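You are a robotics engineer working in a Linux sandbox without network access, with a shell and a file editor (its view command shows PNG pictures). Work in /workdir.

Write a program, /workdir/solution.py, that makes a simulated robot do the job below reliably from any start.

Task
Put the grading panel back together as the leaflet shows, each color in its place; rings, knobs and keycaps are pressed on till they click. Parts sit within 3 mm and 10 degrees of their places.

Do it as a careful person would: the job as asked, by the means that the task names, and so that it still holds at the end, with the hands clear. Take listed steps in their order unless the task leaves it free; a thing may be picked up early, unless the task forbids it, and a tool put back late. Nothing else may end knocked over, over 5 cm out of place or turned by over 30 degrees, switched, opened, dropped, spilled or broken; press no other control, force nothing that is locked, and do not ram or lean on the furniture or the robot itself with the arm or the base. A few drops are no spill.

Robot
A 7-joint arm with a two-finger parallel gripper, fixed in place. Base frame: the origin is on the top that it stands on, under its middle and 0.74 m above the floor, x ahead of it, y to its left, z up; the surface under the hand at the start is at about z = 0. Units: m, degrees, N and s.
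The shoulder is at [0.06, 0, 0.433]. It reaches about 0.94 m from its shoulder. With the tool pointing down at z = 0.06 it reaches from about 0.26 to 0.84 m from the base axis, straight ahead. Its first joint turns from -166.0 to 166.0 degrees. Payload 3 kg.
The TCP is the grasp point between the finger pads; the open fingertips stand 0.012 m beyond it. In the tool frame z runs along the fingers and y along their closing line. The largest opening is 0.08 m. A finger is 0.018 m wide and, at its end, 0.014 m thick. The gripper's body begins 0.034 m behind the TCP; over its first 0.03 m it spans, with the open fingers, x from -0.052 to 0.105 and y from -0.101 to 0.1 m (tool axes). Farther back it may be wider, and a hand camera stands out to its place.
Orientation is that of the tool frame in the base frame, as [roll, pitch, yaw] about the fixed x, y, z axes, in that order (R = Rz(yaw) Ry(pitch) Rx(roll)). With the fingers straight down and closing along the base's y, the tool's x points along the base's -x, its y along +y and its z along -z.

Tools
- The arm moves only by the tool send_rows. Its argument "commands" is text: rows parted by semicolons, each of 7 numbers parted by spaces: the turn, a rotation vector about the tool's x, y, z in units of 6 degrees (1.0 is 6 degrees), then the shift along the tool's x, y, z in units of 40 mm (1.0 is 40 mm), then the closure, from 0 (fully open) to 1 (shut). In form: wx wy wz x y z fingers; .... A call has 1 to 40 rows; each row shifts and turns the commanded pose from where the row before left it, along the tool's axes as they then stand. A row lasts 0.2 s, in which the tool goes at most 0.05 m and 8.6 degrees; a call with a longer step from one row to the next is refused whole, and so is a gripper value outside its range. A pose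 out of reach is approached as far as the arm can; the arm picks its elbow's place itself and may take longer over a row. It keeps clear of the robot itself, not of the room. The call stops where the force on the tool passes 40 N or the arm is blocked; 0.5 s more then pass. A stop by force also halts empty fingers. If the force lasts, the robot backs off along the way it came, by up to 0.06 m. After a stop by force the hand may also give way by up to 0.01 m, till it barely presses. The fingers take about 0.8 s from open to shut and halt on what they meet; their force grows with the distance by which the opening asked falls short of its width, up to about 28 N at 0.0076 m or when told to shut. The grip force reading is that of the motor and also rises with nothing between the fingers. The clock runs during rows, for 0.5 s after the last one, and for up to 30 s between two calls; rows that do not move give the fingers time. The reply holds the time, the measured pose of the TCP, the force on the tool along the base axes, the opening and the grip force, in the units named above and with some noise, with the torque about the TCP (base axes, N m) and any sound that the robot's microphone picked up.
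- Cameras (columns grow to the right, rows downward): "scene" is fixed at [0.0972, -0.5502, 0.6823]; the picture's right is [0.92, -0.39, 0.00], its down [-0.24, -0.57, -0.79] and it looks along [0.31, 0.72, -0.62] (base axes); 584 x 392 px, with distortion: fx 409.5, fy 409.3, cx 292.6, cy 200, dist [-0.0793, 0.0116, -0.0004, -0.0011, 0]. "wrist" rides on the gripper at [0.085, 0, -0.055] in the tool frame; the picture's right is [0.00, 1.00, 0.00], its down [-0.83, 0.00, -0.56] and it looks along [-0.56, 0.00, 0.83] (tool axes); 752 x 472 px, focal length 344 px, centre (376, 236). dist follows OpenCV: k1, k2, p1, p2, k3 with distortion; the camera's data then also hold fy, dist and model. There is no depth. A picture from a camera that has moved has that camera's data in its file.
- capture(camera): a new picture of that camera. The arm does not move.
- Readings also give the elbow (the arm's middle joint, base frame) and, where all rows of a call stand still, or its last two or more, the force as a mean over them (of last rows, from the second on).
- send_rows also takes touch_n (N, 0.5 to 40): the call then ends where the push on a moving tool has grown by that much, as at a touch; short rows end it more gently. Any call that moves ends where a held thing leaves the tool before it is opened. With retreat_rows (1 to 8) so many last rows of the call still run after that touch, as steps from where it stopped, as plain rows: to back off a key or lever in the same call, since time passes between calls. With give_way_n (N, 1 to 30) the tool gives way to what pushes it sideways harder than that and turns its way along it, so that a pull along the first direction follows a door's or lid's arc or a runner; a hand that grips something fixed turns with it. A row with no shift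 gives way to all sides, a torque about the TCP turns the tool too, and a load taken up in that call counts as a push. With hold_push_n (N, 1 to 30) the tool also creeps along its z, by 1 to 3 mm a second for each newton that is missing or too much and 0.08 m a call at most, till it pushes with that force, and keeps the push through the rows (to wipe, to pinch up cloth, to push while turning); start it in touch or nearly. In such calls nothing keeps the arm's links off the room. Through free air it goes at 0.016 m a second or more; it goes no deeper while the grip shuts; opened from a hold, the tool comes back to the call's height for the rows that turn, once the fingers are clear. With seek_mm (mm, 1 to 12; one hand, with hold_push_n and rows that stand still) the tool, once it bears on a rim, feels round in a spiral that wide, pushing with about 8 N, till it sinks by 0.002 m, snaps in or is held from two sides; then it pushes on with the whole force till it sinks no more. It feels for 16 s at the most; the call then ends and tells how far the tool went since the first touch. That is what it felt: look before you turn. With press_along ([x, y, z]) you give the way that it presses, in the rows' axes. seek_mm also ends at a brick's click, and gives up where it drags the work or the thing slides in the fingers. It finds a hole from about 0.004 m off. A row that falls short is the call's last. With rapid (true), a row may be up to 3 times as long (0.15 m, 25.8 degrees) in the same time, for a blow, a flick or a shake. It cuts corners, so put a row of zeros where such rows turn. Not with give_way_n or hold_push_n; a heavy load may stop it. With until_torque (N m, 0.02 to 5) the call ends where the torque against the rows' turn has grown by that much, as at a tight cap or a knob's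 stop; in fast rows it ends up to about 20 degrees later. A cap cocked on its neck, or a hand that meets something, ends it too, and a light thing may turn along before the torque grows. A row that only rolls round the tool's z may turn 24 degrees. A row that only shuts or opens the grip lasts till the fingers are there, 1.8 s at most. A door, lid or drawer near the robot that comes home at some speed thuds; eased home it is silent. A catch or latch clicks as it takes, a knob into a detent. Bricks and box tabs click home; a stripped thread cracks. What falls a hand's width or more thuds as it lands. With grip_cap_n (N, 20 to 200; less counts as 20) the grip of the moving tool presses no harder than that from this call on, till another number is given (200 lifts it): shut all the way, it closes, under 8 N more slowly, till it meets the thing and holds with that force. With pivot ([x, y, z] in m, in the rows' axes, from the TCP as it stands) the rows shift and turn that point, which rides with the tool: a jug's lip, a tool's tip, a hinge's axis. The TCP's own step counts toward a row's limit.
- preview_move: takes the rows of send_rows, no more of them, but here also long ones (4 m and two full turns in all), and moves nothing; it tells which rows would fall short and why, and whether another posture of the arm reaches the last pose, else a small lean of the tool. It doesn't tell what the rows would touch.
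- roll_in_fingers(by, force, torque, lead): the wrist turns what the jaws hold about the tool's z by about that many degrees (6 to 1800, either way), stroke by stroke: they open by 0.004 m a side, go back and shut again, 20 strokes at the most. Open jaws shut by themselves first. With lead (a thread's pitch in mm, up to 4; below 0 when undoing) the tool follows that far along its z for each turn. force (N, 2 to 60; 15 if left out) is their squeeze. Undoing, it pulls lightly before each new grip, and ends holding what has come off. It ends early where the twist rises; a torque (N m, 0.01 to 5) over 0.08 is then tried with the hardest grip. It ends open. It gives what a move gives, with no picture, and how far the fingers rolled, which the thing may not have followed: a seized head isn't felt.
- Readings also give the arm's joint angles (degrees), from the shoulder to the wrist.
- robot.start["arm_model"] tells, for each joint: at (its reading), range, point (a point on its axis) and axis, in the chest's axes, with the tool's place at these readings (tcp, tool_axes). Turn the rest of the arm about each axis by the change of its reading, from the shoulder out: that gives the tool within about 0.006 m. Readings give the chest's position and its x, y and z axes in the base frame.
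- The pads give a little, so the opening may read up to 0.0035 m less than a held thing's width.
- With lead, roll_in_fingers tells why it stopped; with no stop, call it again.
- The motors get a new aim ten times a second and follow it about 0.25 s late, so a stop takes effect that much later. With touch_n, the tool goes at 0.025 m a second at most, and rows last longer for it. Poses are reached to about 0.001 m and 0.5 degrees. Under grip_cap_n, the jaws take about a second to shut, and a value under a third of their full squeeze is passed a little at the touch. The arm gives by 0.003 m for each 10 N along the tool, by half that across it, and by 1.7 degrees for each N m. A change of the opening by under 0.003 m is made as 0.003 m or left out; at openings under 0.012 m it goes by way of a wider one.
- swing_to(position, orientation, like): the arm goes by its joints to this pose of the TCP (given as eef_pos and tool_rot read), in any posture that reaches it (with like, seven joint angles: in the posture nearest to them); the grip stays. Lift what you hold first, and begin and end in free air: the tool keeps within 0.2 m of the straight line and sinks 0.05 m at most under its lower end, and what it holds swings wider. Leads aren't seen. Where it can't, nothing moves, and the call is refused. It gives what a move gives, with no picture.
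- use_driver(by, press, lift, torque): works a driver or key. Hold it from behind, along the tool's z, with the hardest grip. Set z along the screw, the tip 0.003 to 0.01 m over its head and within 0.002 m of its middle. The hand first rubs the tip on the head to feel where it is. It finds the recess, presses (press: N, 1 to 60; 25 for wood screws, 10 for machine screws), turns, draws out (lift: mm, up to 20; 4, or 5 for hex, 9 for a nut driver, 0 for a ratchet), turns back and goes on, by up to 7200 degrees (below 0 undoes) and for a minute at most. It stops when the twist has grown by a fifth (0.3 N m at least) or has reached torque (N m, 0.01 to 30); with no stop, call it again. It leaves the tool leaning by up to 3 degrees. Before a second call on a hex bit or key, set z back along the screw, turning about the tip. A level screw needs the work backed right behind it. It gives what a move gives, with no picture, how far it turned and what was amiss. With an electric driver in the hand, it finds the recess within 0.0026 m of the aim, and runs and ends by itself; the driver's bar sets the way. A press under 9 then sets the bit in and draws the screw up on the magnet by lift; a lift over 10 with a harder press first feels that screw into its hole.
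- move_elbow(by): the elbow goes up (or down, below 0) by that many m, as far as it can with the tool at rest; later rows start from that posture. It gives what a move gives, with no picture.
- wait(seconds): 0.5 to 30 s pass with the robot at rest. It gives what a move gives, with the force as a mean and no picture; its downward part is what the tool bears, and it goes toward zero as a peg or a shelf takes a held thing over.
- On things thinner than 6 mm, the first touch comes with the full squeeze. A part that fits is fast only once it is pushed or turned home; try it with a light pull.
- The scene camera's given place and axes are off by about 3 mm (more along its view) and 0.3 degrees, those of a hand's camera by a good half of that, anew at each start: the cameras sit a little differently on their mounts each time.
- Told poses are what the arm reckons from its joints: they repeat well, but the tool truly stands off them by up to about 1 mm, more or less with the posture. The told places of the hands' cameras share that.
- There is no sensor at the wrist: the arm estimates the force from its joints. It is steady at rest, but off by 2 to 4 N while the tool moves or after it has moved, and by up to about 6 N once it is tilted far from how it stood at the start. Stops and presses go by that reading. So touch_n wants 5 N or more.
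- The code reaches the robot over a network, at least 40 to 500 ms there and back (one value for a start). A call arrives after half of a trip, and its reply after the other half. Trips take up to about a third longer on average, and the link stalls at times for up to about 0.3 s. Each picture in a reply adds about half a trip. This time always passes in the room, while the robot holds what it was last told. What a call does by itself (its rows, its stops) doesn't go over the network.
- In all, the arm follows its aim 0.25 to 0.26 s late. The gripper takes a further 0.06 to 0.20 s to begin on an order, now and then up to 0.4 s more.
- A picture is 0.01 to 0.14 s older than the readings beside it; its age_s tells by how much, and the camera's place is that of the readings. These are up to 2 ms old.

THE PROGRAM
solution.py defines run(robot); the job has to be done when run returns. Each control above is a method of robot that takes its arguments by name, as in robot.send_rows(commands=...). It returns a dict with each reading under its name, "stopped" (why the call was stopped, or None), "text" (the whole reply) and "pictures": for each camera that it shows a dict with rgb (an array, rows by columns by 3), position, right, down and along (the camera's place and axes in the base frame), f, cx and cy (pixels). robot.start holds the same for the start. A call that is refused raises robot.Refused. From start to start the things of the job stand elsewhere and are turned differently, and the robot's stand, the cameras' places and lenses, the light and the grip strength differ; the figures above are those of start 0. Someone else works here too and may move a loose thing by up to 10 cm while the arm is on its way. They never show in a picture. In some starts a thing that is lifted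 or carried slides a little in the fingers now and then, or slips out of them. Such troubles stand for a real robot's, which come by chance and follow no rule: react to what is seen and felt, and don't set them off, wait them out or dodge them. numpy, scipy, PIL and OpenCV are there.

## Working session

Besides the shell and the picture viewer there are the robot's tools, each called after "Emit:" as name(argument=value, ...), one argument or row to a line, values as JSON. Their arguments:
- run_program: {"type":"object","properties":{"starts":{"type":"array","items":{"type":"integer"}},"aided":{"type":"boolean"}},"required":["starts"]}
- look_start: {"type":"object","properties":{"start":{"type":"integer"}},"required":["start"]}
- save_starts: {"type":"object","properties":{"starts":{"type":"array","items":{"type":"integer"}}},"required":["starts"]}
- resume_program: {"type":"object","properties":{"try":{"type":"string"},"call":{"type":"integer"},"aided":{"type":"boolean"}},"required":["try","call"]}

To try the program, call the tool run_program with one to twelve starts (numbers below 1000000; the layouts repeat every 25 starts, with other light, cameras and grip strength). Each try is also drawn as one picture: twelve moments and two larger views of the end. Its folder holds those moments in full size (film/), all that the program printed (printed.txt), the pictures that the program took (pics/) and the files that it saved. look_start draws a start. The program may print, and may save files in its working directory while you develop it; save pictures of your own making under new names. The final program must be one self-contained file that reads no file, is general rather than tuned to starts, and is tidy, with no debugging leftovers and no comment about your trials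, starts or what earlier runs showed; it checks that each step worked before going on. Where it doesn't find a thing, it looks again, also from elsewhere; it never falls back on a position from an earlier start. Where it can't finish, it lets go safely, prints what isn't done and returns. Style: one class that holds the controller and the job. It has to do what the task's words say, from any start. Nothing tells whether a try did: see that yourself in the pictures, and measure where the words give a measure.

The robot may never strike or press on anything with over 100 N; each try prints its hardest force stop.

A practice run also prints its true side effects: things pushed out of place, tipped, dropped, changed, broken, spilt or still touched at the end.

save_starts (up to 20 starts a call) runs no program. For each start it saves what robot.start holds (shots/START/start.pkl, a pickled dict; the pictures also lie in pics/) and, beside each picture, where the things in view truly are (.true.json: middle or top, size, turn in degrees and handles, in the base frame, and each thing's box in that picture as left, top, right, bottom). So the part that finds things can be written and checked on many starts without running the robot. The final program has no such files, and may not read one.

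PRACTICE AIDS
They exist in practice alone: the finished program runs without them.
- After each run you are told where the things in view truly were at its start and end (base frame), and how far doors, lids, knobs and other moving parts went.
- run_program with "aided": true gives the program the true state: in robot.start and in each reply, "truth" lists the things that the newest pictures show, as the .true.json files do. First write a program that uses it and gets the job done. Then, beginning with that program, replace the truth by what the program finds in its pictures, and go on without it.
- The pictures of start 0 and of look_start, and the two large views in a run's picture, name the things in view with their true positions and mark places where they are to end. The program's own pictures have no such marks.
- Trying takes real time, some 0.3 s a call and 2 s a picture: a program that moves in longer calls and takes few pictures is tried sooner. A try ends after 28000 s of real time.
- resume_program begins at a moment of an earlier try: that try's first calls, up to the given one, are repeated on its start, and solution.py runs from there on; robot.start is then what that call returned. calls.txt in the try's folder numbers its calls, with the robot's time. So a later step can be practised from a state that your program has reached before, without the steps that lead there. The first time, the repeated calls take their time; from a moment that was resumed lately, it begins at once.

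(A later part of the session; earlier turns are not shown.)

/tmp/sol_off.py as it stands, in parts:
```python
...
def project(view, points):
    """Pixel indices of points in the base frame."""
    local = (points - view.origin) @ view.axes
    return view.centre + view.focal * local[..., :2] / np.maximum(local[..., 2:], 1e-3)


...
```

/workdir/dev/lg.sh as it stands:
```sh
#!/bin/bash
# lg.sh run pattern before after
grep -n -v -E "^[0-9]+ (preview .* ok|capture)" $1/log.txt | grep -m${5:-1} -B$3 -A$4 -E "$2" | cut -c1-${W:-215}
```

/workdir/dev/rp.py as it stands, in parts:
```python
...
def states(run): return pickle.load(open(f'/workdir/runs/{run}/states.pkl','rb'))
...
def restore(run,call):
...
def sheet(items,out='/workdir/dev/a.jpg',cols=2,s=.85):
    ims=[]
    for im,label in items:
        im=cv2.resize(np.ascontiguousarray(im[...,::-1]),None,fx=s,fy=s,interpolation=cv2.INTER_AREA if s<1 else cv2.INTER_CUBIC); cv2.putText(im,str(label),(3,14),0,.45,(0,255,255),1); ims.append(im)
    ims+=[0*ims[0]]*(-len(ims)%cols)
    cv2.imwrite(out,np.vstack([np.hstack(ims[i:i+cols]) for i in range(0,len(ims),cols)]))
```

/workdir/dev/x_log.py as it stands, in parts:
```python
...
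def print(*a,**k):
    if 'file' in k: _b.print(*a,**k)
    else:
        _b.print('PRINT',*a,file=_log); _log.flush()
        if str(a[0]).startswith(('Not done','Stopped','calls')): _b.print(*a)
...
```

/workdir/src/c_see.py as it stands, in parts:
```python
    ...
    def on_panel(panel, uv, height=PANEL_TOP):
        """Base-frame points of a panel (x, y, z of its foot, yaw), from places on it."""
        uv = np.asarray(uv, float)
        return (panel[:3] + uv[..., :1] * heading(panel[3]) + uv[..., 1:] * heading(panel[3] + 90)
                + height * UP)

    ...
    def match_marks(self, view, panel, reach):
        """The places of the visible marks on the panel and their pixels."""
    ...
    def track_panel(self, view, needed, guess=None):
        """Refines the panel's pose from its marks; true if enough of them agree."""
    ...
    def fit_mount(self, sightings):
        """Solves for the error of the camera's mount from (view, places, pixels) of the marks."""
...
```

View /workdir/runs/016_start123/film.png

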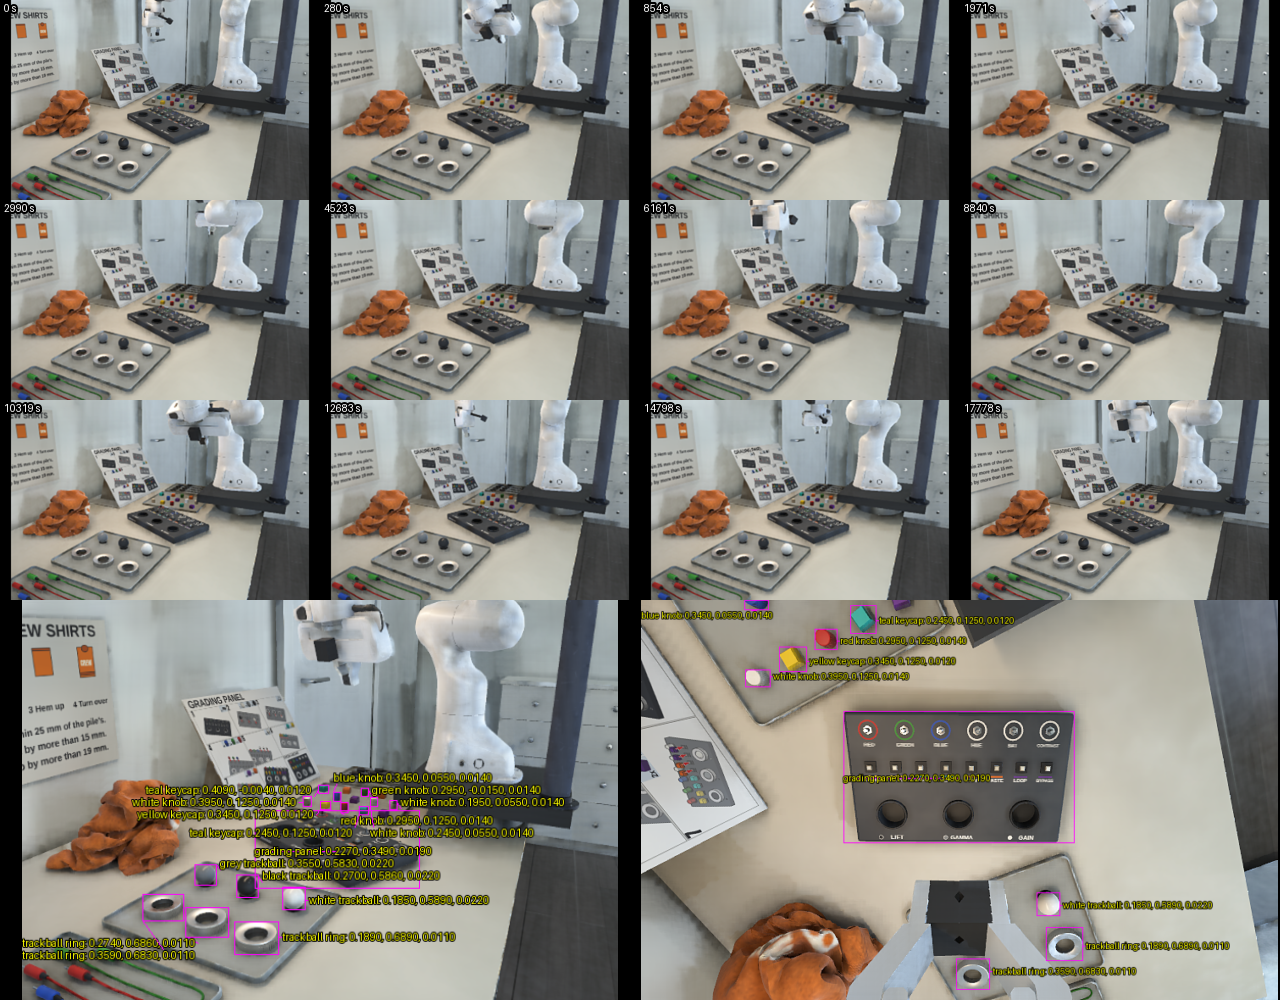

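```bash
cd /workdir; grep -h "   mount" runs/01[3-6]_*/log.txt | python3 -c "
import sys,numpy as np
M=np.array([eval(l.split('mount')[1]) for l in sys.stdin]); print(len(M)); print(np.percentile(abs(M),[50,90,97,100],axis=0).round(2)); print(M[np.argsort(-abs(M[:,5]))[:5]])"; sed -n '1686,1689p;2276,2278p;2953p' runs/016_start123/log.txt | sed 's/.position.*like//' | cut -c1-420; W=260 dev/lg.sh runs/016_start111 "slipped" 22 14; cd dev; cat > t28.py <<'E'
from rp import *
run=sys.argv[1]; S=states(run); sights=[]
k=[i for i,s in enumerate(S) if np.any(s['err'])][0]
for s in S[k-4:k]:
    J,v,_=restore(run,s['call']); print(J.track_panel(v,6),J.panel*[1e3,1e3,1e3,1]); sights.append((v,*J.match_marks(v,J.panel,.002)))
print([len(x[1]) for x in sights])
J.fit_mount(sights); print(J.mount_error.round(2),J.panel)
for v,pl,px in sights: print(np.linalg.norm(project(v,J.on_panel(J.panel,pl))-px,axis=1).round(1))
E
python3 t28.py 016_start123
```

```text
36
[[ 0.56  0.94  1.27  0.08  0.1   0.08]
 [ 1.8   1.9   2.76  0.16  0.22  0.37]
 [ 2.35  2.22  3.29  0.18  0.37  0.59]
 [11.92  2.46  3.45  0.23  2.67  6.61]]
[[11.92  1.13  2.09 -0.18 -2.67  6.61]
 [-1.03 -0.45  3.29 -0.1  -0.28  0.59]
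 [ 0.18  1.21  1.8  -0.14 -0.17  0.58]
 [ 0.36  1.72  0.48 -0.23  0.38 -0.44]
 [-1.06  0.21  0.39 -0.04  0.14 -0.3 ]]
1079 swing_to 1 {': [26.0, 0.0, 0.0, 140.0, 0.0, 60.0, 0.0]} t 1816.1 [373.7, 155.0, 330.2] [-180.0, -38.6, -154.0] F [-0.5, 0.9, -1.2] op 0.0 23.1 J [17, -1, 8, 134, 0, 85, 0]  
1080 capture
   note 36 sure 0 missing [('black', 'ball'), ('grey', 'ball'), ('white', 'ball'), ('silver', 'ring'), ('silver', 'ring')]
1081 swing_to 1 {': [-39.0, 0.0, 0.0, 140.0, 0.0, 60.0, 0.0]} t 1819.1 [370.7, -251.9, 329.6] [-180.0, -6.2, 141.0] F [1.1, 0.3, -0.9] op 0.0 23.2 J [-38, -13, 0, 148, 0, 50, 0]  
1459 swing_to 1 {': [-40.0, 0.0, 0.0, 140.0, 0.0, 60.0, 0.0]} t 2461.3 [366.6, -257.4, 329.9] [-179.9, -6.3, 140.1] F [1.1, -0.8, -1.6] op 0.0 23.7 J [-38, -13, -1, 148, 0, 51, 0]  
1460 capture
   note 40 sure 0 missing [('black', 'ball'), ('grey', 'ball'), ('white', 'ball'), ('silver', 'ring'), ('silver', 'ring')]
1896 swing_to 1 {': [70.0, 0.0, 0.0, 140.0, 0.0, 60.0, 0.0]} t 3204.1 [180.4, 329.1, 329.9] [179.9, -38.5, -109.6] F [-0.7, -0.1, -1.2] op 0.0 23.1 J [63, -1, 6, 134, 0, 85, 0]  
139:88 send_rows 4 {} t 137.4 [271.0, 678.6, 82.2] [179.9, -0.1, -134.8] F [0.4, -0.3, -1.2] op 0.0564 39.3 J [68, 58, 5, 81, -6, 40, 31]  
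140:   held [0.15, -0.0, 10.15] hover [271.5, 679.5, 11.0] q 0.91 close [270.7, 678.6, 12.5] q 0.84 L [1.02, 1.66, 1.07, 1.13, 1.38, 1.18]
142:90 send_rows 11 {} t 140.7 [175.8, 404.3, 98.9] [179.8, 0.1, -104.8] F [0.1, 0.2, -1.9] op 0.0564 39.1 J [63, 26, 5, 147, -21, 6, 15]  
144:   inhand trackball ring [-1.0, 0.0, -2.0] tilt 0
145:   panel True [265.11, 352.53, 0.35, 176.91]
146:-- put pose [175.9, 404.5, 43.8] yaw 255 twist 181 lean 0
147:92 send_rows 2 {} t 142.2 [175.8, 404.2, 57.7] [179.8, 0.2, -104.8] F [-0.1, 0.5, 0.1] op 0.0564 39.3 J [68, 34, 1, 144, -23, 1, 16]  
148:93 send_rows 12 {'touch_n': 6} t 145.0 [175.7, 404.5, 46.1] [179.8, 0.1, -104.8] F [-0.1, -0.6, 0.9] op 0.0564 39.0 J [69, 36, 0, 143, -23, 0, 17] stopped in row 10: the force on the tool changed by as much as was asked; the commanded pose now lies on the 
149:94 send_rows 10 {'hold_push_n': 22, 'press_along': [0.0, -0.0, 1.0]} t 147.8 [175.6, 404.8, 42.9] [-180.0, 0.2, -104.9] F [-1.6, -7.3, 23.2] op 0.0557 35.9 J [69, 37, 0, 142, -22, 0, 17]  {'heard': 'snap'}
150:95 send_rows 1 {} t 149.8 [175.6, 404.8, 42.9] [-180.0, 0.2, -104.9] F [-0.1, -0.1, -0.8] op 0.0636 0.1 J [69, 37, 0, 142, -22, 0, 17]  
151:96 send_rows 3 {} t 151.2 [176.0, 404.3, 95.0] [-180.0, 0.2, -104.9] F [0.3, 0.9, -1.6] op 0.0636 0.1 J [64, 27, 4, 147, -21, 5, 15]  
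152:   done True 
153:=== FILL ring silver (0.0, -0.047) [267.7, 399.5, 33.9]
156:-- pick ring silver [105.9, 714.6, 11.0] pose [105.9, 714.6, 21.0] yaw 270 twist 184 lean 0
157:99 send_rows 11 {} t 155.6 [106.1, 714.8, 79.9] [180.0, -0.4, -90.1] F [-0.3, 0.2, 0.5] op 0.0716 0.0 J [75, 61, 14, 78, -18, 43, 6]  
159:   note 21 sure 16 missing []
160:101 send_rows 3 {'touch_n': 10} t 159.7 [101.9, 714.2, 19.8] [180.0, -0.4, -90.1] F [0.4, 0.1, -0.6] op 0.0716 0.0 J [76, 69, 13, 72, -19, 40, 6]  
162:103 send_rows 2 {'touch_n': 10} t 161.3 [101.8, 716.0, 17.0] [180.0, -0.4, -90.1] F [0.3, -0.4, -0.8] op 0.0716 0.6 J [76, 69, 13, 71, -19, 40, 6]  
163:104 send_rows 1 {} t 167.0 [102.2, 716.1, 17.4] [180.0, -0.3, -90.1] F [0.6, -0.6, -1.2] op 0.0591 39.0 J [76, 69, 13, 71, -19, 40, 6]  
164:105 send_rows 4 {} t 168.6 [102.2, 716.7, 75.7] [179.1, -0.2, -90.3] F [0.1, 0.3, -4.6] op 0.0593 38.8 J [74, 61, 14, 77, -18, 42, 5]  
165:   held [-0.08, 0.0, 9.08] hover [101.4, 714.1, 11.0] q 0.58 close [101.4, 716.1, 8.3] q 0.49 L [1.17, 1.51, 1.29, 1.27]
167:107 send_rows 11 {} t 171.9 [268.4, 399.5, 102.7] [-179.4, 0.5, -119.6] F [0.4, 0.9, -0.3] op 0.0 27.3 J [54, 27, 4, 142, -17, 9, 16]  
168:PRINT silver ring: the part slipped out of the fingers
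169:!! recover RuntimeError: the part slipped out of the fingers
170:108 send_rows 11 {} t 174.9 [221.3, 311.7, 331.1] [-179.8, -0.2, -120.0] F [0.8, -0.8, -0.9] op 0.0 27.3 J [49, -26, 14, 161, 8, 45, -3]  
171:109 swing_to 1 {'position': [0.22, 0.31, 0.33], 'orientation': [180.0, -8.23, -117.55], 'like': [62.45, 0.0, 0.0, 140.0, 0.0, 60.0, 0.0]} t 176.2 [221.8, 310.1, 329.8] [-179.9, -8.1, -117.4] F [0.3, 0.1, -0.6] op 0.0 27.4 J [60, -21, 1, 156, 0, 53, 0]  
173:   TRUTH new trackball ring [0.138, 0.608, 0.007] 94.0 0
174:   TRUTH new trackball ring [0.422, 0.579, 0.013] 89.0 0
175:   note 18 sure 15 missing [('silver', 'ring'), ('silver', 'ring')]
178:-- pick ring silver [356.4, 670.2, 11.0] pose [356.4, 670.2, 21.0] yaw 240 twist 174 lean 0
179:113 send_rows 16 {} t 182.5 [356.2, 669.5, 80.1] [179.8, -0.3, -120.0] F [1.2, 0.8, 0.0] op 0.0716 0.0 J [63, 62, 3, 73, -4, 44, 8]  
181:   note 17 sure 14 missing [('silver', 'ring'), ('silver', 'ring')]
182:PRINT silver ring: the part is no longer where it was seen
183:!! recover RuntimeError: the part is no longer where it was seen
184:115 send_rows 12 {} t 186.4 [271.0, 475.6, 329.1] [179.8, -0.2, -120.0] F [0.8, -1.2, -0.1] op 0.0716 0.0 J [60, 3, 6, 130, 0, 46, 6]  
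185:116 swing_to 1 {'position': [0.27, 0.48, 0.33], 'orientation': [180.0, 0.0, -113.86], 'like': [66.14, 0.0, 0.0, 140.0, 0.0, 60.0, 0.0]} t 187.6 [269.8, 475.5, 330.1] [-180.0, 0.0, -113.7] F [0.7, -0.5, 0.7] op 0.0716 0.0 J [59, 2, 6, 131, 0, 46, 0]  
187:   note 19 sure 15 missing [('silver', 'ring'), ('silver', 'ring')]
True [226.28516365 348.97129191   1.37535116 154.05643775]
True [228.93343467 347.85831293   1.71035232 154.05223549]
True [230.69848778 349.24990783   1.19993844 153.99459102]
True [229.78105536 350.69677283   0.78207143 153.94472637]
[14, 16, 16, 17]
[12.06  1.15  2.11 -0.18 -2.7   6.67] [2.28820120e-01 3.49622873e-01 1.50130660e-04 1.46828082e+02]
[0.5 0.4 0.4 0.4 0.5 0.2 0.1 0.2 0.4 0.3 0.3 0.4 0.7 0.8]
[0.1 0.2 0.4 0.4 0.3 0.2 0.3 0.2 0.4 0.4 0.2 0.3 0.2 0.2 0.8 0.6]
[0.2 0.3 0.3 0.4 0.4 0.5 0.1 0.  0.1 0.2 0.4 0.4 0.5 0.2 0.3 0.4]
[0.2 0.2 0.2 0.3 0.3 0.4 0.3 0.3 0.2 0.4 0.5 0.5 0.7 0.9 0.8 0.5 0.7]
```

```bash
cd /workdir; grep -E "leant|blocked|passed its" runs/016_start123/log.txt | sed 's/{.position.*like.: //; s/F \[.*J \[/J [/' | cut -c1-300 | head -8; grep -B4 -m1 -E "blocked" runs/016_start123/log.txt | grep swing | cut -c1-300; cd dev; cat > t22.py <<'E'
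from rp import *
run=sys.argv[1]
it=[]
for c in sys.argv[2:]:
    J,v,s=restore(run,int(c)); it.append((v.rgb,c))
sheet(it,s=.85)
E
python3 t22.py 016_start111 100 102 110 114
```

```text
1687 swing_to 1 [40.0, 0.0, 0.0, 140.0, 0.0, 60.0, 0.0]} t 2853.4 [414.7, -90.0, 381.5] [140.2, -5.4, -130.4] J [-30, -3, 11, 128, 9, 93, -70] the arm was blocked; the commanded pose is now the measured one {'the forearm leant on something, up to 128 N': ''}
2276 swing_to 1 [-56.0, 0.0, 0.0, 140.0, 0.0, 60.0, 0.0]} t 3865.9 [460.0, -253.7, 381.8] [-165.3, -7.9, 137.5] J [-25, -3, -2, 128, -13, 66, 20] the arm was blocked (hand on something outside); the commanded pose is now the measured one {'the wrist leant on something, up to 71 N': '', 'hardest pres
2278 swing_to 1 [44.0, 0.0, 0.0, 140.0, 0.0, 60.0, 0.0]} t 3869.5 [433.7, 361.6, 330.2] [180.0, -0.1, -136.2] J [38, 2, 5, 131, 0, 46, 0]  {'the wrist leant on something, up to 15 N': '', 'hardest press of base, trunk or arm so far': '32 N'}
2953 swing_to 1 [45.0, 0.0, 0.0, 140.0, 0.0, 60.0, 0.0]} t 5047.2 [435.8, -114.4, 405.6] [-172.5, -23.3, 172.9] J [-21, -11, 8, 133, -8, 80, -4] the force on the tool passed its limit at 40 N (the readings are from after the stop); the commanded pose is n {'the wrist leant on something, up to 39 N':
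4379 swing_to 1 [-84.0, 0.0, 0.0, 140.0, 0.0, 60.0, 0.0]} t 7540.0 [493.5, 58.6, 389.9] [171.2, -1.2, -174.6] J [0, -15, 5, 141, 12, 55, -8] the arm was blocked; the commanded pose is now the measured one {'the wrist leant on something, up to 113 N': '', 'hardest press of base, trunk or arm so far':
4381 swing_to 1 [-59.0, 0.0, 0.0, 140.0, 0.0, 60.0, 0.0]} t 7543.9 [328.6, -445.5, 330.3] [179.9, 0.0, 121.3] J [-46, 3, -12, 131, 1, 46, -1]  {'the wrist leant on something, up to 6 N': '', 'hardest press of base, trunk or arm so far': '32 N'}
4383 swing_to 1 [66.0, 0.0, 0.0, 140.0, 0.0, 60.0, 0.0]} t 7547.6 [475.0, 25.4, 402.5] [-166.0, -16.7, -169.7] J [36, -12, -25, 133, -19, 76, 7] the arm was blocked; the commanded pose is now the measured one {'the wrist leant on something, up to 72 N': '', 'hardest press of base, trunk or arm so fa
4551 swing_to 1 [60.0, 0.0, 0.0, 140.0, 0.0, 60.0, 0.0]} t 7838.7 [445.8, -234.6, 378.1] [-176.4, -9.7, 140.7] J [-24, -7, -6, 133, -3, 64, 10] the force on the tool passed its limit at 40 N (the readings are from after the stop); the commanded pose is n {'the wrist leant on something, up to 25 N': 
1685 swing_to 1 {'position': [0.09, -0.35, 0.33], 'orientation': [180.0, -38.48, 95.0], 'like': [-85.0, 0.0, 0.0, 140.0, 0.0, 60.0, 0.0]} t 2849.8 [90.5, -348.6, 330.2] [179.8, -38.5, 95.0] F [1.0, 1.8, -2.3] op 0.0 24.1 J [-84, -1, -1, 134, 0, 85, 0]  
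1687 swing_to 1 {'position': [0.46, 0.33, 0.33], 'orientation': [-180.0, 0.0, -140.0], 'like': [40.0, 0.0, 0.0, 140.0, 0.0, 60.0, 0.0]} t 2853.4 [414.7, -90.0, 381.5] [140.2, -5.4, -130.4] F [-1.4, -1.3, -1.1] op 0.0 23.8 J [-30, -3, 11, 128, 9, 93, -70] the arm was blocked; the commanded pose is no
```

View /workdir/dev/a.jpg

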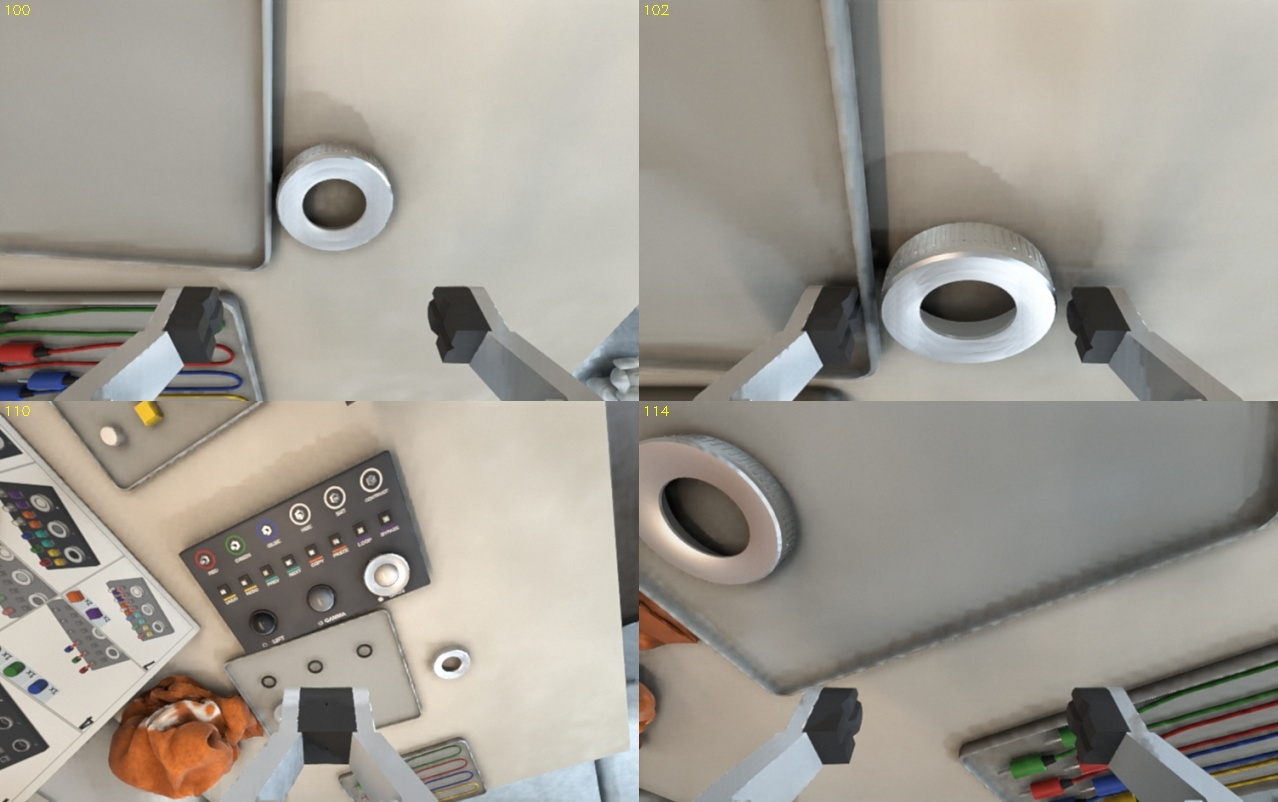

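```bash
cd /workdir; python3 - <<'E'
import re,numpy as np,glob,collections
R=[];last=None
for l in open('runs/016_start123/log.txt'):
    if ' swing_to ' in l:
        if 'REFUSED' in l: R.append((0,0,'refused')); continue
        b=float(re.search(r"'like': \[(.*?),",l).group(1))
        if last is not None: R.append((last,b,'hit' if ('leant' in l or 'blocked' in l or 'passed its' in l) and not prevhit else 'ok'))
        prevhit='blocked' in l or 'passed its' in l; last=b
C=collections.Counter((int(abs(a-b)//15*15),s) for a,b,s in R); print(sorted(C.items()))
print([(a,b) for a,b,s in R if s=='hit'])
W=collections.defaultdict(list)
for f in glob.glob('runs/01[3-6]_*/log.txt'):
    L=open(f).read().split('\n')
    for i,l in enumerate(L):
        if l.startswith('-- pick'): k=l.split()[2]
        if l.startswith('   held'):
            m=re.search(r'F \[(.*?)\] op (\S+) (\S+)',L[i-2]); m2=re.search(r'F \[(.*?)\] op (\S+) (\S+)',L[i-1])
            W[k].append((float(m.group(2))*1e3,float(m.group(3)),float(m2.group(1).split(',')[2])-float(m.group(1).split(',')[2]),(float(m2.group(2))-float(m.group(2)))*1e3))
for k,v in W.items(): print(k,len(v),np.percentile(v,[0,1,50,99,100],axis=0).T.round(1).tolist())
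E
grep -m3 -E "REFUSED" runs/016_start123/log.txt | cut -c1-300; grep -B1 -A1 -m1 " 1687 \|^1687" runs/016_start123/calls.txt | cut -c1-400
```

```text
[((0, 'ok'), 506), ((0, 'refused'), 2), ((15, 'ok'), 1707), ((30, 'ok'), 245), ((45, 'ok'), 403), ((60, 'ok'), 251), ((75, 'ok'), 439), ((90, 'ok'), 658), ((120, 'hit'), 9), ((120, 'ok'), 545), ((135, 'ok'), 5), ((150, 'hit'), 2), ((150, 'ok'), 376)]
[(-85.0, 40.0), (69.0, -56.0), (-80.0, 45.0), (41.0, -84.0), (-59.0, 66.0), (-65.0, 60.0), (66.0, -84.0), (-47.0, 78.0), (-56.0, 69.0), (-43.0, 82.0), (81.0, -69.0)]
ball 105 [[32.1, 32.2, 32.5, 32.8, 32.8], [25.6, 25.7, 33.0, 45.2, 45.3], [-3.9, -3.8, -1.2, 1.0, 2.0], [-0.4, 0.0, 0.0, 0.0, 0.0]]
ring 107 [[55.4, 55.4, 56.6, 58.4, 59.1], [25.1, 25.4, 32.8, 45.1, 45.1], [-9.1, -7.2, -1.2, 1.2, 1.3], [-3.0, -0.3, 0.0, 0.2, 0.2]]
knob 226 [[16.6, 16.6, 17.0, 17.5, 17.5], [25.5, 25.5, 33.1, 45.2, 45.3], [-3.8, -3.4, -1.0, 1.8, 3.0], [-0.4, -0.2, 0.0, 0.0, 0.0]]
keycap 304 [[18.0, 18.1, 18.3, 18.6, 18.7], [25.4, 25.6, 33.0, 45.2, 45.6], [-4.1, -3.4, -0.8, 1.6, 2.4], [-0.3, -0.1, 0.0, 0.0, 0.0]]
1733 swing_to REFUSED it found no way there; nothing moved
2320 swing_to REFUSED it found no way there; nothing moved
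1686 2849.9 s capture
1687 2853.4 s swing_to
1688 2853.5 s capture
```

Emit:
look_start(
  start=123,
)

```text
t: 0.0
eef_pos: [0.4827, -0.0555, 0.3277]
tool_rot: [-179.7, -0.2, 179.8]
wrist_force: [0.0, 0.0, 0.0]
wrist_torque: [0.0, 0.0, 0.0]
opening: 0.08
grip_force: 0.0
joint angles: [7.8, -12.1, -15.4, 148.6, -5.1, 43.4, -3.4]
elbow: [0.074, -0.0198, 0.759]
chest position: [0.0, -0.0001, 0.4329]
chest axes: [[1.0, 0.0004, 0.0], [-0.0004, 1.0, 0.0], [0.0, 0.0, 1.0]]
pictures: runs/017_start123/pics/000_scene.png, runs/017_start123/pics/000_wrist.png
```

```bash
cd /workdir; python3 - <<'E'
import re,numpy as np,glob,collections
for f in sorted(glob.glob('runs/01[2-6]_*/log.txt')):
    L=open(f).read().split('\n')
    for i,l in enumerate(L):
        if l.startswith('-- pick'): k=l.split()[2]
        if l.startswith('   held') and k=='ring':
            m=re.search(r'F \[(.*?)\] op (\S+) (\S+)',L[i-2]); m2=re.search(r'F \[(.*?)\] op (\S+) (\S+)',L[i-1])
            if m and m2 and (float(m.group(2))>.0572 or float(m2.group(1).split(',')[2])-float(m.group(1).split(',')[2])<-3.5): print(f,L[i-2].split()[0],m.group(0),m2.group(0),l[:110])
E
grep -h "inhand trackball ring" runs/01[4-6]_*/log.txt | awk '{print $NF}' | sort -n | uniq -c | tr '\n' ';'
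```

```text
runs/012_start26/log.txt 110 F [-1.7, 1.6, 1.2] op 0.0558 26.4 F [0.4, 0.9, -2.4] op 0.0558 25.6    held [0.53, 0.0, 10.44] hover [296.9, 489.7, 11.0] q 0.86 close [295.8, 488.8, 12.5] q 0.85
runs/012_start26/log.txt 127 F [-0.7, 0.6, 0.8] op 0.0573 26.4 F [-0.1, 0.5, -0.4] op 0.0573 25.6    held [0.15, -0.0, 8.97] hover [381.6, 489.7, 11.0] q 0.94 close [381.1, 488.6, 12.4] q 0.84
runs/014_start52/log.txt 87 F [0.2, 0.7, 0.0] op 0.0574 25.6 F [0.0, -0.4, -0.8] op 0.0574 26.2    held [0.23, 0.0, 10.07] hover [80.0, 598.0, 11.0] q 0.84 close [79.9, 600.3, 7.4] q 0.81 L [1.05, 1.19, 1.3
runs/014_start52/log.txt 122 F [-0.8, -0.3, -0.2] op 0.0574 25.8 F [0.4, 1.1, -1.0] op 0.0574 26.2    held [-0.06, -0.0, 9.01] hover [388.2, 678.2, 11.0] q 0.91 close [388.1, 677.9, 11.9] q 0.83 L [1.04, 1.12,
runs/014_start60/log.txt 126 F [-0.1, -0.2, -1.2] op 0.0573 27.1 F [-0.5, -0.3, -3.5] op 0.0573 26.8    held [-1.94, 0.0, 11.47] hover [735.6, -380.2, 11.0] q 0.84 close [735.7, -379.9, 11.0] q 0.82 L [1.24, 1.1
runs/014_start62/log.txt 135 F [-1.5, 0.2, 2.8] op 0.0572 32.5 F [-1.7, 1.4, -0.9] op 0.0572 32.4    held [0.01, -0.0, 10.74] hover [680.7, 134.4, 11.0] q 0.93 close [680.9, 134.5, 11.0] q 0.85 L [1.05, 1.11,
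runs/014_start67/log.txt 85 F [0.7, 0.3, -0.1] op 0.0573 35.8 F [0.4, -0.2, 0.4] op 0.0573 35.9    held [0.48, -0.0, 10.08] hover [81.9, 688.9, 11.0] q 0.85 close [82.1, 691.1, 7.9] q 0.82 L [1.05, 1.43, 1.
runs/014_start67/log.txt 105 F [0.8, -0.4, 0.1] op 0.0573 36.0 F [0.5, -1.6, 0.1] op 0.0573 35.9    held [-0.93, -0.0, 11.12] hover [306.8, 734.1, 11.0] q 0.80 close [306.9, 734.3, 11.1] q 0.78 L [1.23, 1.83
runs/014_start67/log.txt 124 F [1.8, -2.3, -0.8] op 0.0573 35.6 F [2.9, -0.7, -1.0] op 0.0573 36.3    held [-3.03, -0.0, 11.66] hover [392.0, 731.2, 11.0] q 0.76 close [391.8, 730.8, 10.2] q 0.76 L [1.16, 1.19
runs/015_start83/log.txt 81 F [-2.2, 1.3, 7.6] op 0.0558 34.6 F [-0.6, 0.7, 0.2] op 0.0558 34.3    held [0.79, -0.0, 10.91] hover [186.3, 701.6, 11.0] q 0.81 close [186.1, 700.9, 12.3] q 0.81 L [1.15, 1.94,
runs/015_start83/log.txt 114 F [-0.5, 0.0, 0.4] op 0.0573 34.9 F [0.7, 0.3, 0.6] op 0.0573 34.8    held [0.83, -0.0, 10.05] hover [375.7, 698.6, 11.0] q 0.88 close [375.4, 698.2, 11.6] q 0.79 L [1.06, 1.13,
runs/015_start89/log.txt 85 F [0.9, 0.1, 2.3] op 0.0574 25.1 F [1.4, 0.6, -0.2] op 0.0574 25.5    held [-2.14, 0.0, 12.92] hover [294.4, 739.0, 11.0] q 0.77 close [293.9, 738.9, 10.1] q 0.78 L [1.23, 1.67,
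runs/015_start89/log.txt 103 F [0.3, 1.1, 0.4] op 0.0574 25.6 F [2.1, -0.1, -0.9] op 0.0574 26.0    held [-3.71, -0.0, 12.46] hover [379.6, 738.8, 11.0] q 0.70 close [379.5, 738.7, 10.1] q 0.85 L [1.4, 1.16,
runs/015_start89/log.txt 158 F [1.5, -0.9, 3.3] op 0.0559 25.7 F [0.8, 0.3, -0.8] op 0.0559 25.6    held [1.17, -0.0, 14.78] hover [109.0, 686.8, 11.0] q 0.83 close [109.0, 689.0, 7.9] q 0.80 L [1.02, 1.25, 
runs/015_start90/log.txt 121 F [0.5, 1.7, 0.4] op 0.0573 30.8 F [0.4, 0.3, -1.0] op 0.057 30.8    held [0.08, -0.0, 9.65] hover [344.9, 661.6, 11.0] q 0.94 close [345.1, 661.6, 10.7] q 0.85 L [1.02, 1.07, 
runs/015_start94/log.txt 124 F [0.9, 1.5, -0.9] op 0.0585 27.4 F [-1.3, 1.9, -1.0] op 0.0555 26.9    held [0.94, 0.0, 9.91] hover [214.3, 711.1, 11.0] q 0.86 close [214.3, 710.9, 11.6] q 0.85 L [1.07, 1.65, 1
runs/015_start95/log.txt 114 F [-0.1, 1.2, 0.2] op 0.0573 27.9 F [0.4, 1.8, -0.7] op 0.0573 27.8    held [0.87, 0.0, 10.01] hover [394.6, 636.1, 11.0] q 0.92 close [394.4, 635.9, 11.5] q 0.84 L [1.04, 1.08, 
runs/016_start111/log.txt 104 F [0.6, -0.6, -1.2] op 0.0591 39.0 F [0.1, 0.3, -4.6] op 0.0593 38.8    held [-0.08, 0.0, 9.08] hover [101.4, 714.1, 11.0] q 0.58 close [101.4, 716.1, 8.3] q 0.49 L [1.17, 1.51, 1
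runs/016_start114/log.txt 102 F [0.0, -1.3, 2.3] op 0.0573 30.4 F [1.2, -1.5, -0.3] op 0.0573 30.9    held [-1.58, 0.0, 11.4] hover [296.0, 739.7, 11.0] q 0.81 close [295.9, 739.6, 10.7] q 0.82 L [1.24, 1.04, 
runs/016_start115/log.txt 117 F [-0.5, -0.8, 0.4] op 0.0573 25.8 F [-0.6, 0.5, -1.9] op 0.0573 25.6    held [0.8, 0.0, 9.0] hover [346.4, 664.1, 11.0] q 0.92 close [346.1, 663.3, 12.0] q 0.82 L [1.02, 1.04, 1.0
runs/016_start119/log.txt 121 F [0.6, -1.1, 7.4] op 0.0555 42.2 F [1.4, 0.5, -1.7] op 0.0555 41.7    held [1.07, -0.0, 11.92] hover [217.9, 710.2, 11.0] q 0.89 close [217.9, 709.8, 11.9] q 0.84 L [1.09, 1.68,
runs/016_start121/log.txt 123 F [-0.4, -0.3, 1.0] op 0.0573 29.2 F [1.5, 0.3, 0.3] op 0.0573 29.4    held [-1.43, 0.0, 11.59] hover [391.7, 726.2, 11.0] q 0.73 close [391.8, 726.2, 10.7] q 0.78 L [1.19, 1.79,
runs/016_start145/log.txt 121 F [1.2, 1.0, 0.5] op 0.0573 30.2 F [1.8, 0.9, 0.0] op 0.0573 29.9    held [-0.03, -0.0, 9.67] hover [393.1, 633.9, 11.0] q 0.95 close [392.8, 633.3, 11.8] q 0.85 L [1.08, 1.13,
     57 0;     10 1;      1 6;
```

```bash
cd /workdir; python3 - <<'E'
import re,numpy as np,glob,collections
for f in sorted(glob.glob('runs/01[5-6]_*/log.txt')):
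    if '123' in f: continue
    last=None; o=[]
    for l in open(f):
        m=re.search(r' t (\S+) .* J (\[.*?\])',l)
        if not m: continue
        t,J=float(m.group(1)),np.array(eval(m.group(2)))
        if ' swing_to ' in l and last is not None and (abs(J-last)[[0,2,4]].max()>60): o.append('%s %s->%s %.1fs'%(l.split()[0],last.tolist(),J[0],t-lt))
        last,lt=J,t
    print(f[5:-8],' | '.join(o).replace(', ',' '))
E
```

```text
015_start120 
015_start79 29 [-72 -13 -2 149 0 50 0]->0 4.1s | 31 [0 -13 0 148 0 50 0]->-65 3.7s | 33 [-65 -1 -9 134 0 84 0]->10 4.1s | 35 [10 -1 5 134 0 85 0]->-59 4.2s | 385 [-138 22 95 136 -29 50 49]->-37 3.9s
015_start81 
015_start83 
015_start84 
015_start86 
015_start88 35 [7 -1 8 134 0 85 0]->-65 3.7s | 37 [-65 2 -9 131 1 45 0]->39 4.4s
015_start89 205 [-74 2 -6 131 0 45 0]->80 7.7s | 233 [3 2 2 131 0 46 0]->-67 3.9s | 247 [-64 2 -5 131 0 46 0]->78 6.7s | 289 [-76 2 -7 131 0 46 0]->75 6.6s | 331 [-66 2 -6 131 0 46 0]->78 6.8s | 353 [13 3 0 131 0 46 0]->-55 3.9s | 357 [-12 -13 0 148 0 51 0]->-76 3.9s | 359 [-76 -1 -10 134 0 85 0]->-13 3.5s | 373 [-81 3 -5 131 0 45 0]->72 6.4s | 415 [-69 2 -6 131 0 45 0]->71 8.0s | 443 [9 3 0 130 0 46 0]->-59 3.9s | 457 [-60 2 -4 131 0 45 0]->72 6.6s | 722 [-3 -1 -15 134 0 85 0]->63 3.7s | 724 [63 -1 7 134 0 85 0]->-33 5.1s | 728 [-72 -1 -6 134 0 85 0]->19 4.3s | 734 [44 -13 1 148 0 51 0]->-26 3.7s | 736 [-26 -13 -2 148 0 51 0]->68 4.4s | 738 [68 -13 2 149 0 50 0]->-54 5.2s | 740 [-54 -13 0 149 0 50 0]->21 3.9s | 746 [31 3 14 130 -1 46 0]->-78 4.9s | 750 [-37 2 7 131 0 45 0]->63 5.5s | 752 [63 3 7 131 0 46 0]->-48 4.9s | 766 [-16 -1 -21 135 0 84 0]->72 4.4s | 768 [72 -1 9 135 0 85 0]->-40 5.6s | 776 [-16 -13 -1 149 0 50 0]->54 3.8s | 778 [54 -13 2 148 0 51 0]->-41 4.4s | 780 [-41 -13 -1 148 0 50 0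]->79 5.0s | 782 [79 -13 2 148 0 50 0]->-68 6.0s | 784 [-68 -13 0 148 0 51 0]->4 3.8s | 792 [47 3 9 131 0 46 0]->-36 4.4s | 794 [-36 3 -6 130 0 46 0]->72 5.1s | 796 [72 3 10 130 0 46 0]->-60 5.5s | 808 [40 -1 27 134 0 85 0]->-47 4.3s | 812 [-61 -1 -20 135 0 85 0]->16 3.9s | 818 [41 -13 1 148 0 51 0]->-30 3.8s | 820 [-30 -13 -1 148 0 51 0]->65 4.4s | 822 [65 -13 2 148 0 50 0]->-56 5.2s | 824 [-56 -13 0 148 0 50 0]->16 3.8s | 830 [39 3 3 131 0 46 0]->-79 5.8s | 834 [-38 2 6 131 0 46 0]->63 4.8s | 836 [63 2 4 131 0 46 0]->-53 5.9s | 850 [-17 -1 -23 135 0 84 0]->72 4.4s | 852 [72 -1 7 135 0 84 0]->-59 6.0s | 854 [-59 -1 -11 134 0 85 0]->27 4.1s | 860 [52 -13 1 148 0 51 0]->-19 3.8s | 862 [-19 -13 -1 149 0 50 0]->75 4.5s | 864 [75 -13 4 148 1 51 0]->-44 5.1s | 870 [3 3 0 131 0 46 0]->-69 3.8s | 872 [-69 -13 -1 149 0 50 0]->55 5.1s | 874 [55 2 -1 131 0 45 0]->-17 3.9s | 876 [-17 2 -4 131 0 45 0]->65 4.4s | 878 [65 3 13 131 0 45 0]->-42 5.6s | 890 [-13 -1 -11 135 0 84 0]->61 3.9s | 892 [61 -1 3 135 0 84 0]->-31 5.0s | 896 [-71 -1 -13 135 0 85 0]->13 4.1s | 902 [-8 -13 -2 148 0 50 0]->62 3.8s | 904 [62 -13 2 148 0 50 0]->-32 4.5s | 908 [-59 -13 0 148 0 51 0]->12 3.8s | 914 [-4 2 -5 131 0 46 0]->-87 3.9s | 916 [-87 -13 2 149 0 50 0]->57 5.9s | 918 [57 3 7 130 0 46 0]->-31 4.5s | 926 [-13 0 30 133 0 86 0]->58 3.6s
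015_start90 
015_start91 
015_start94 30 [83 -13 2 148 0 51 0]->6 4.2s
015_start95 
016_start102 
016_start106 
016_start109 410 [129 -35 -45 159 -31 51 -30]->64 2.7s
016_start111 
016_start114 
016_start115 408 [-84 33 139 160 -28 49 89]->57 5.7s
016_start119 
016_start121 
016_start124 406 [81 31 -118 150 36 51 21]->-30 4.2s
016_start145 
016_start170 411 [-53 62 112 156 -59 73 79]->60 4.9s
```

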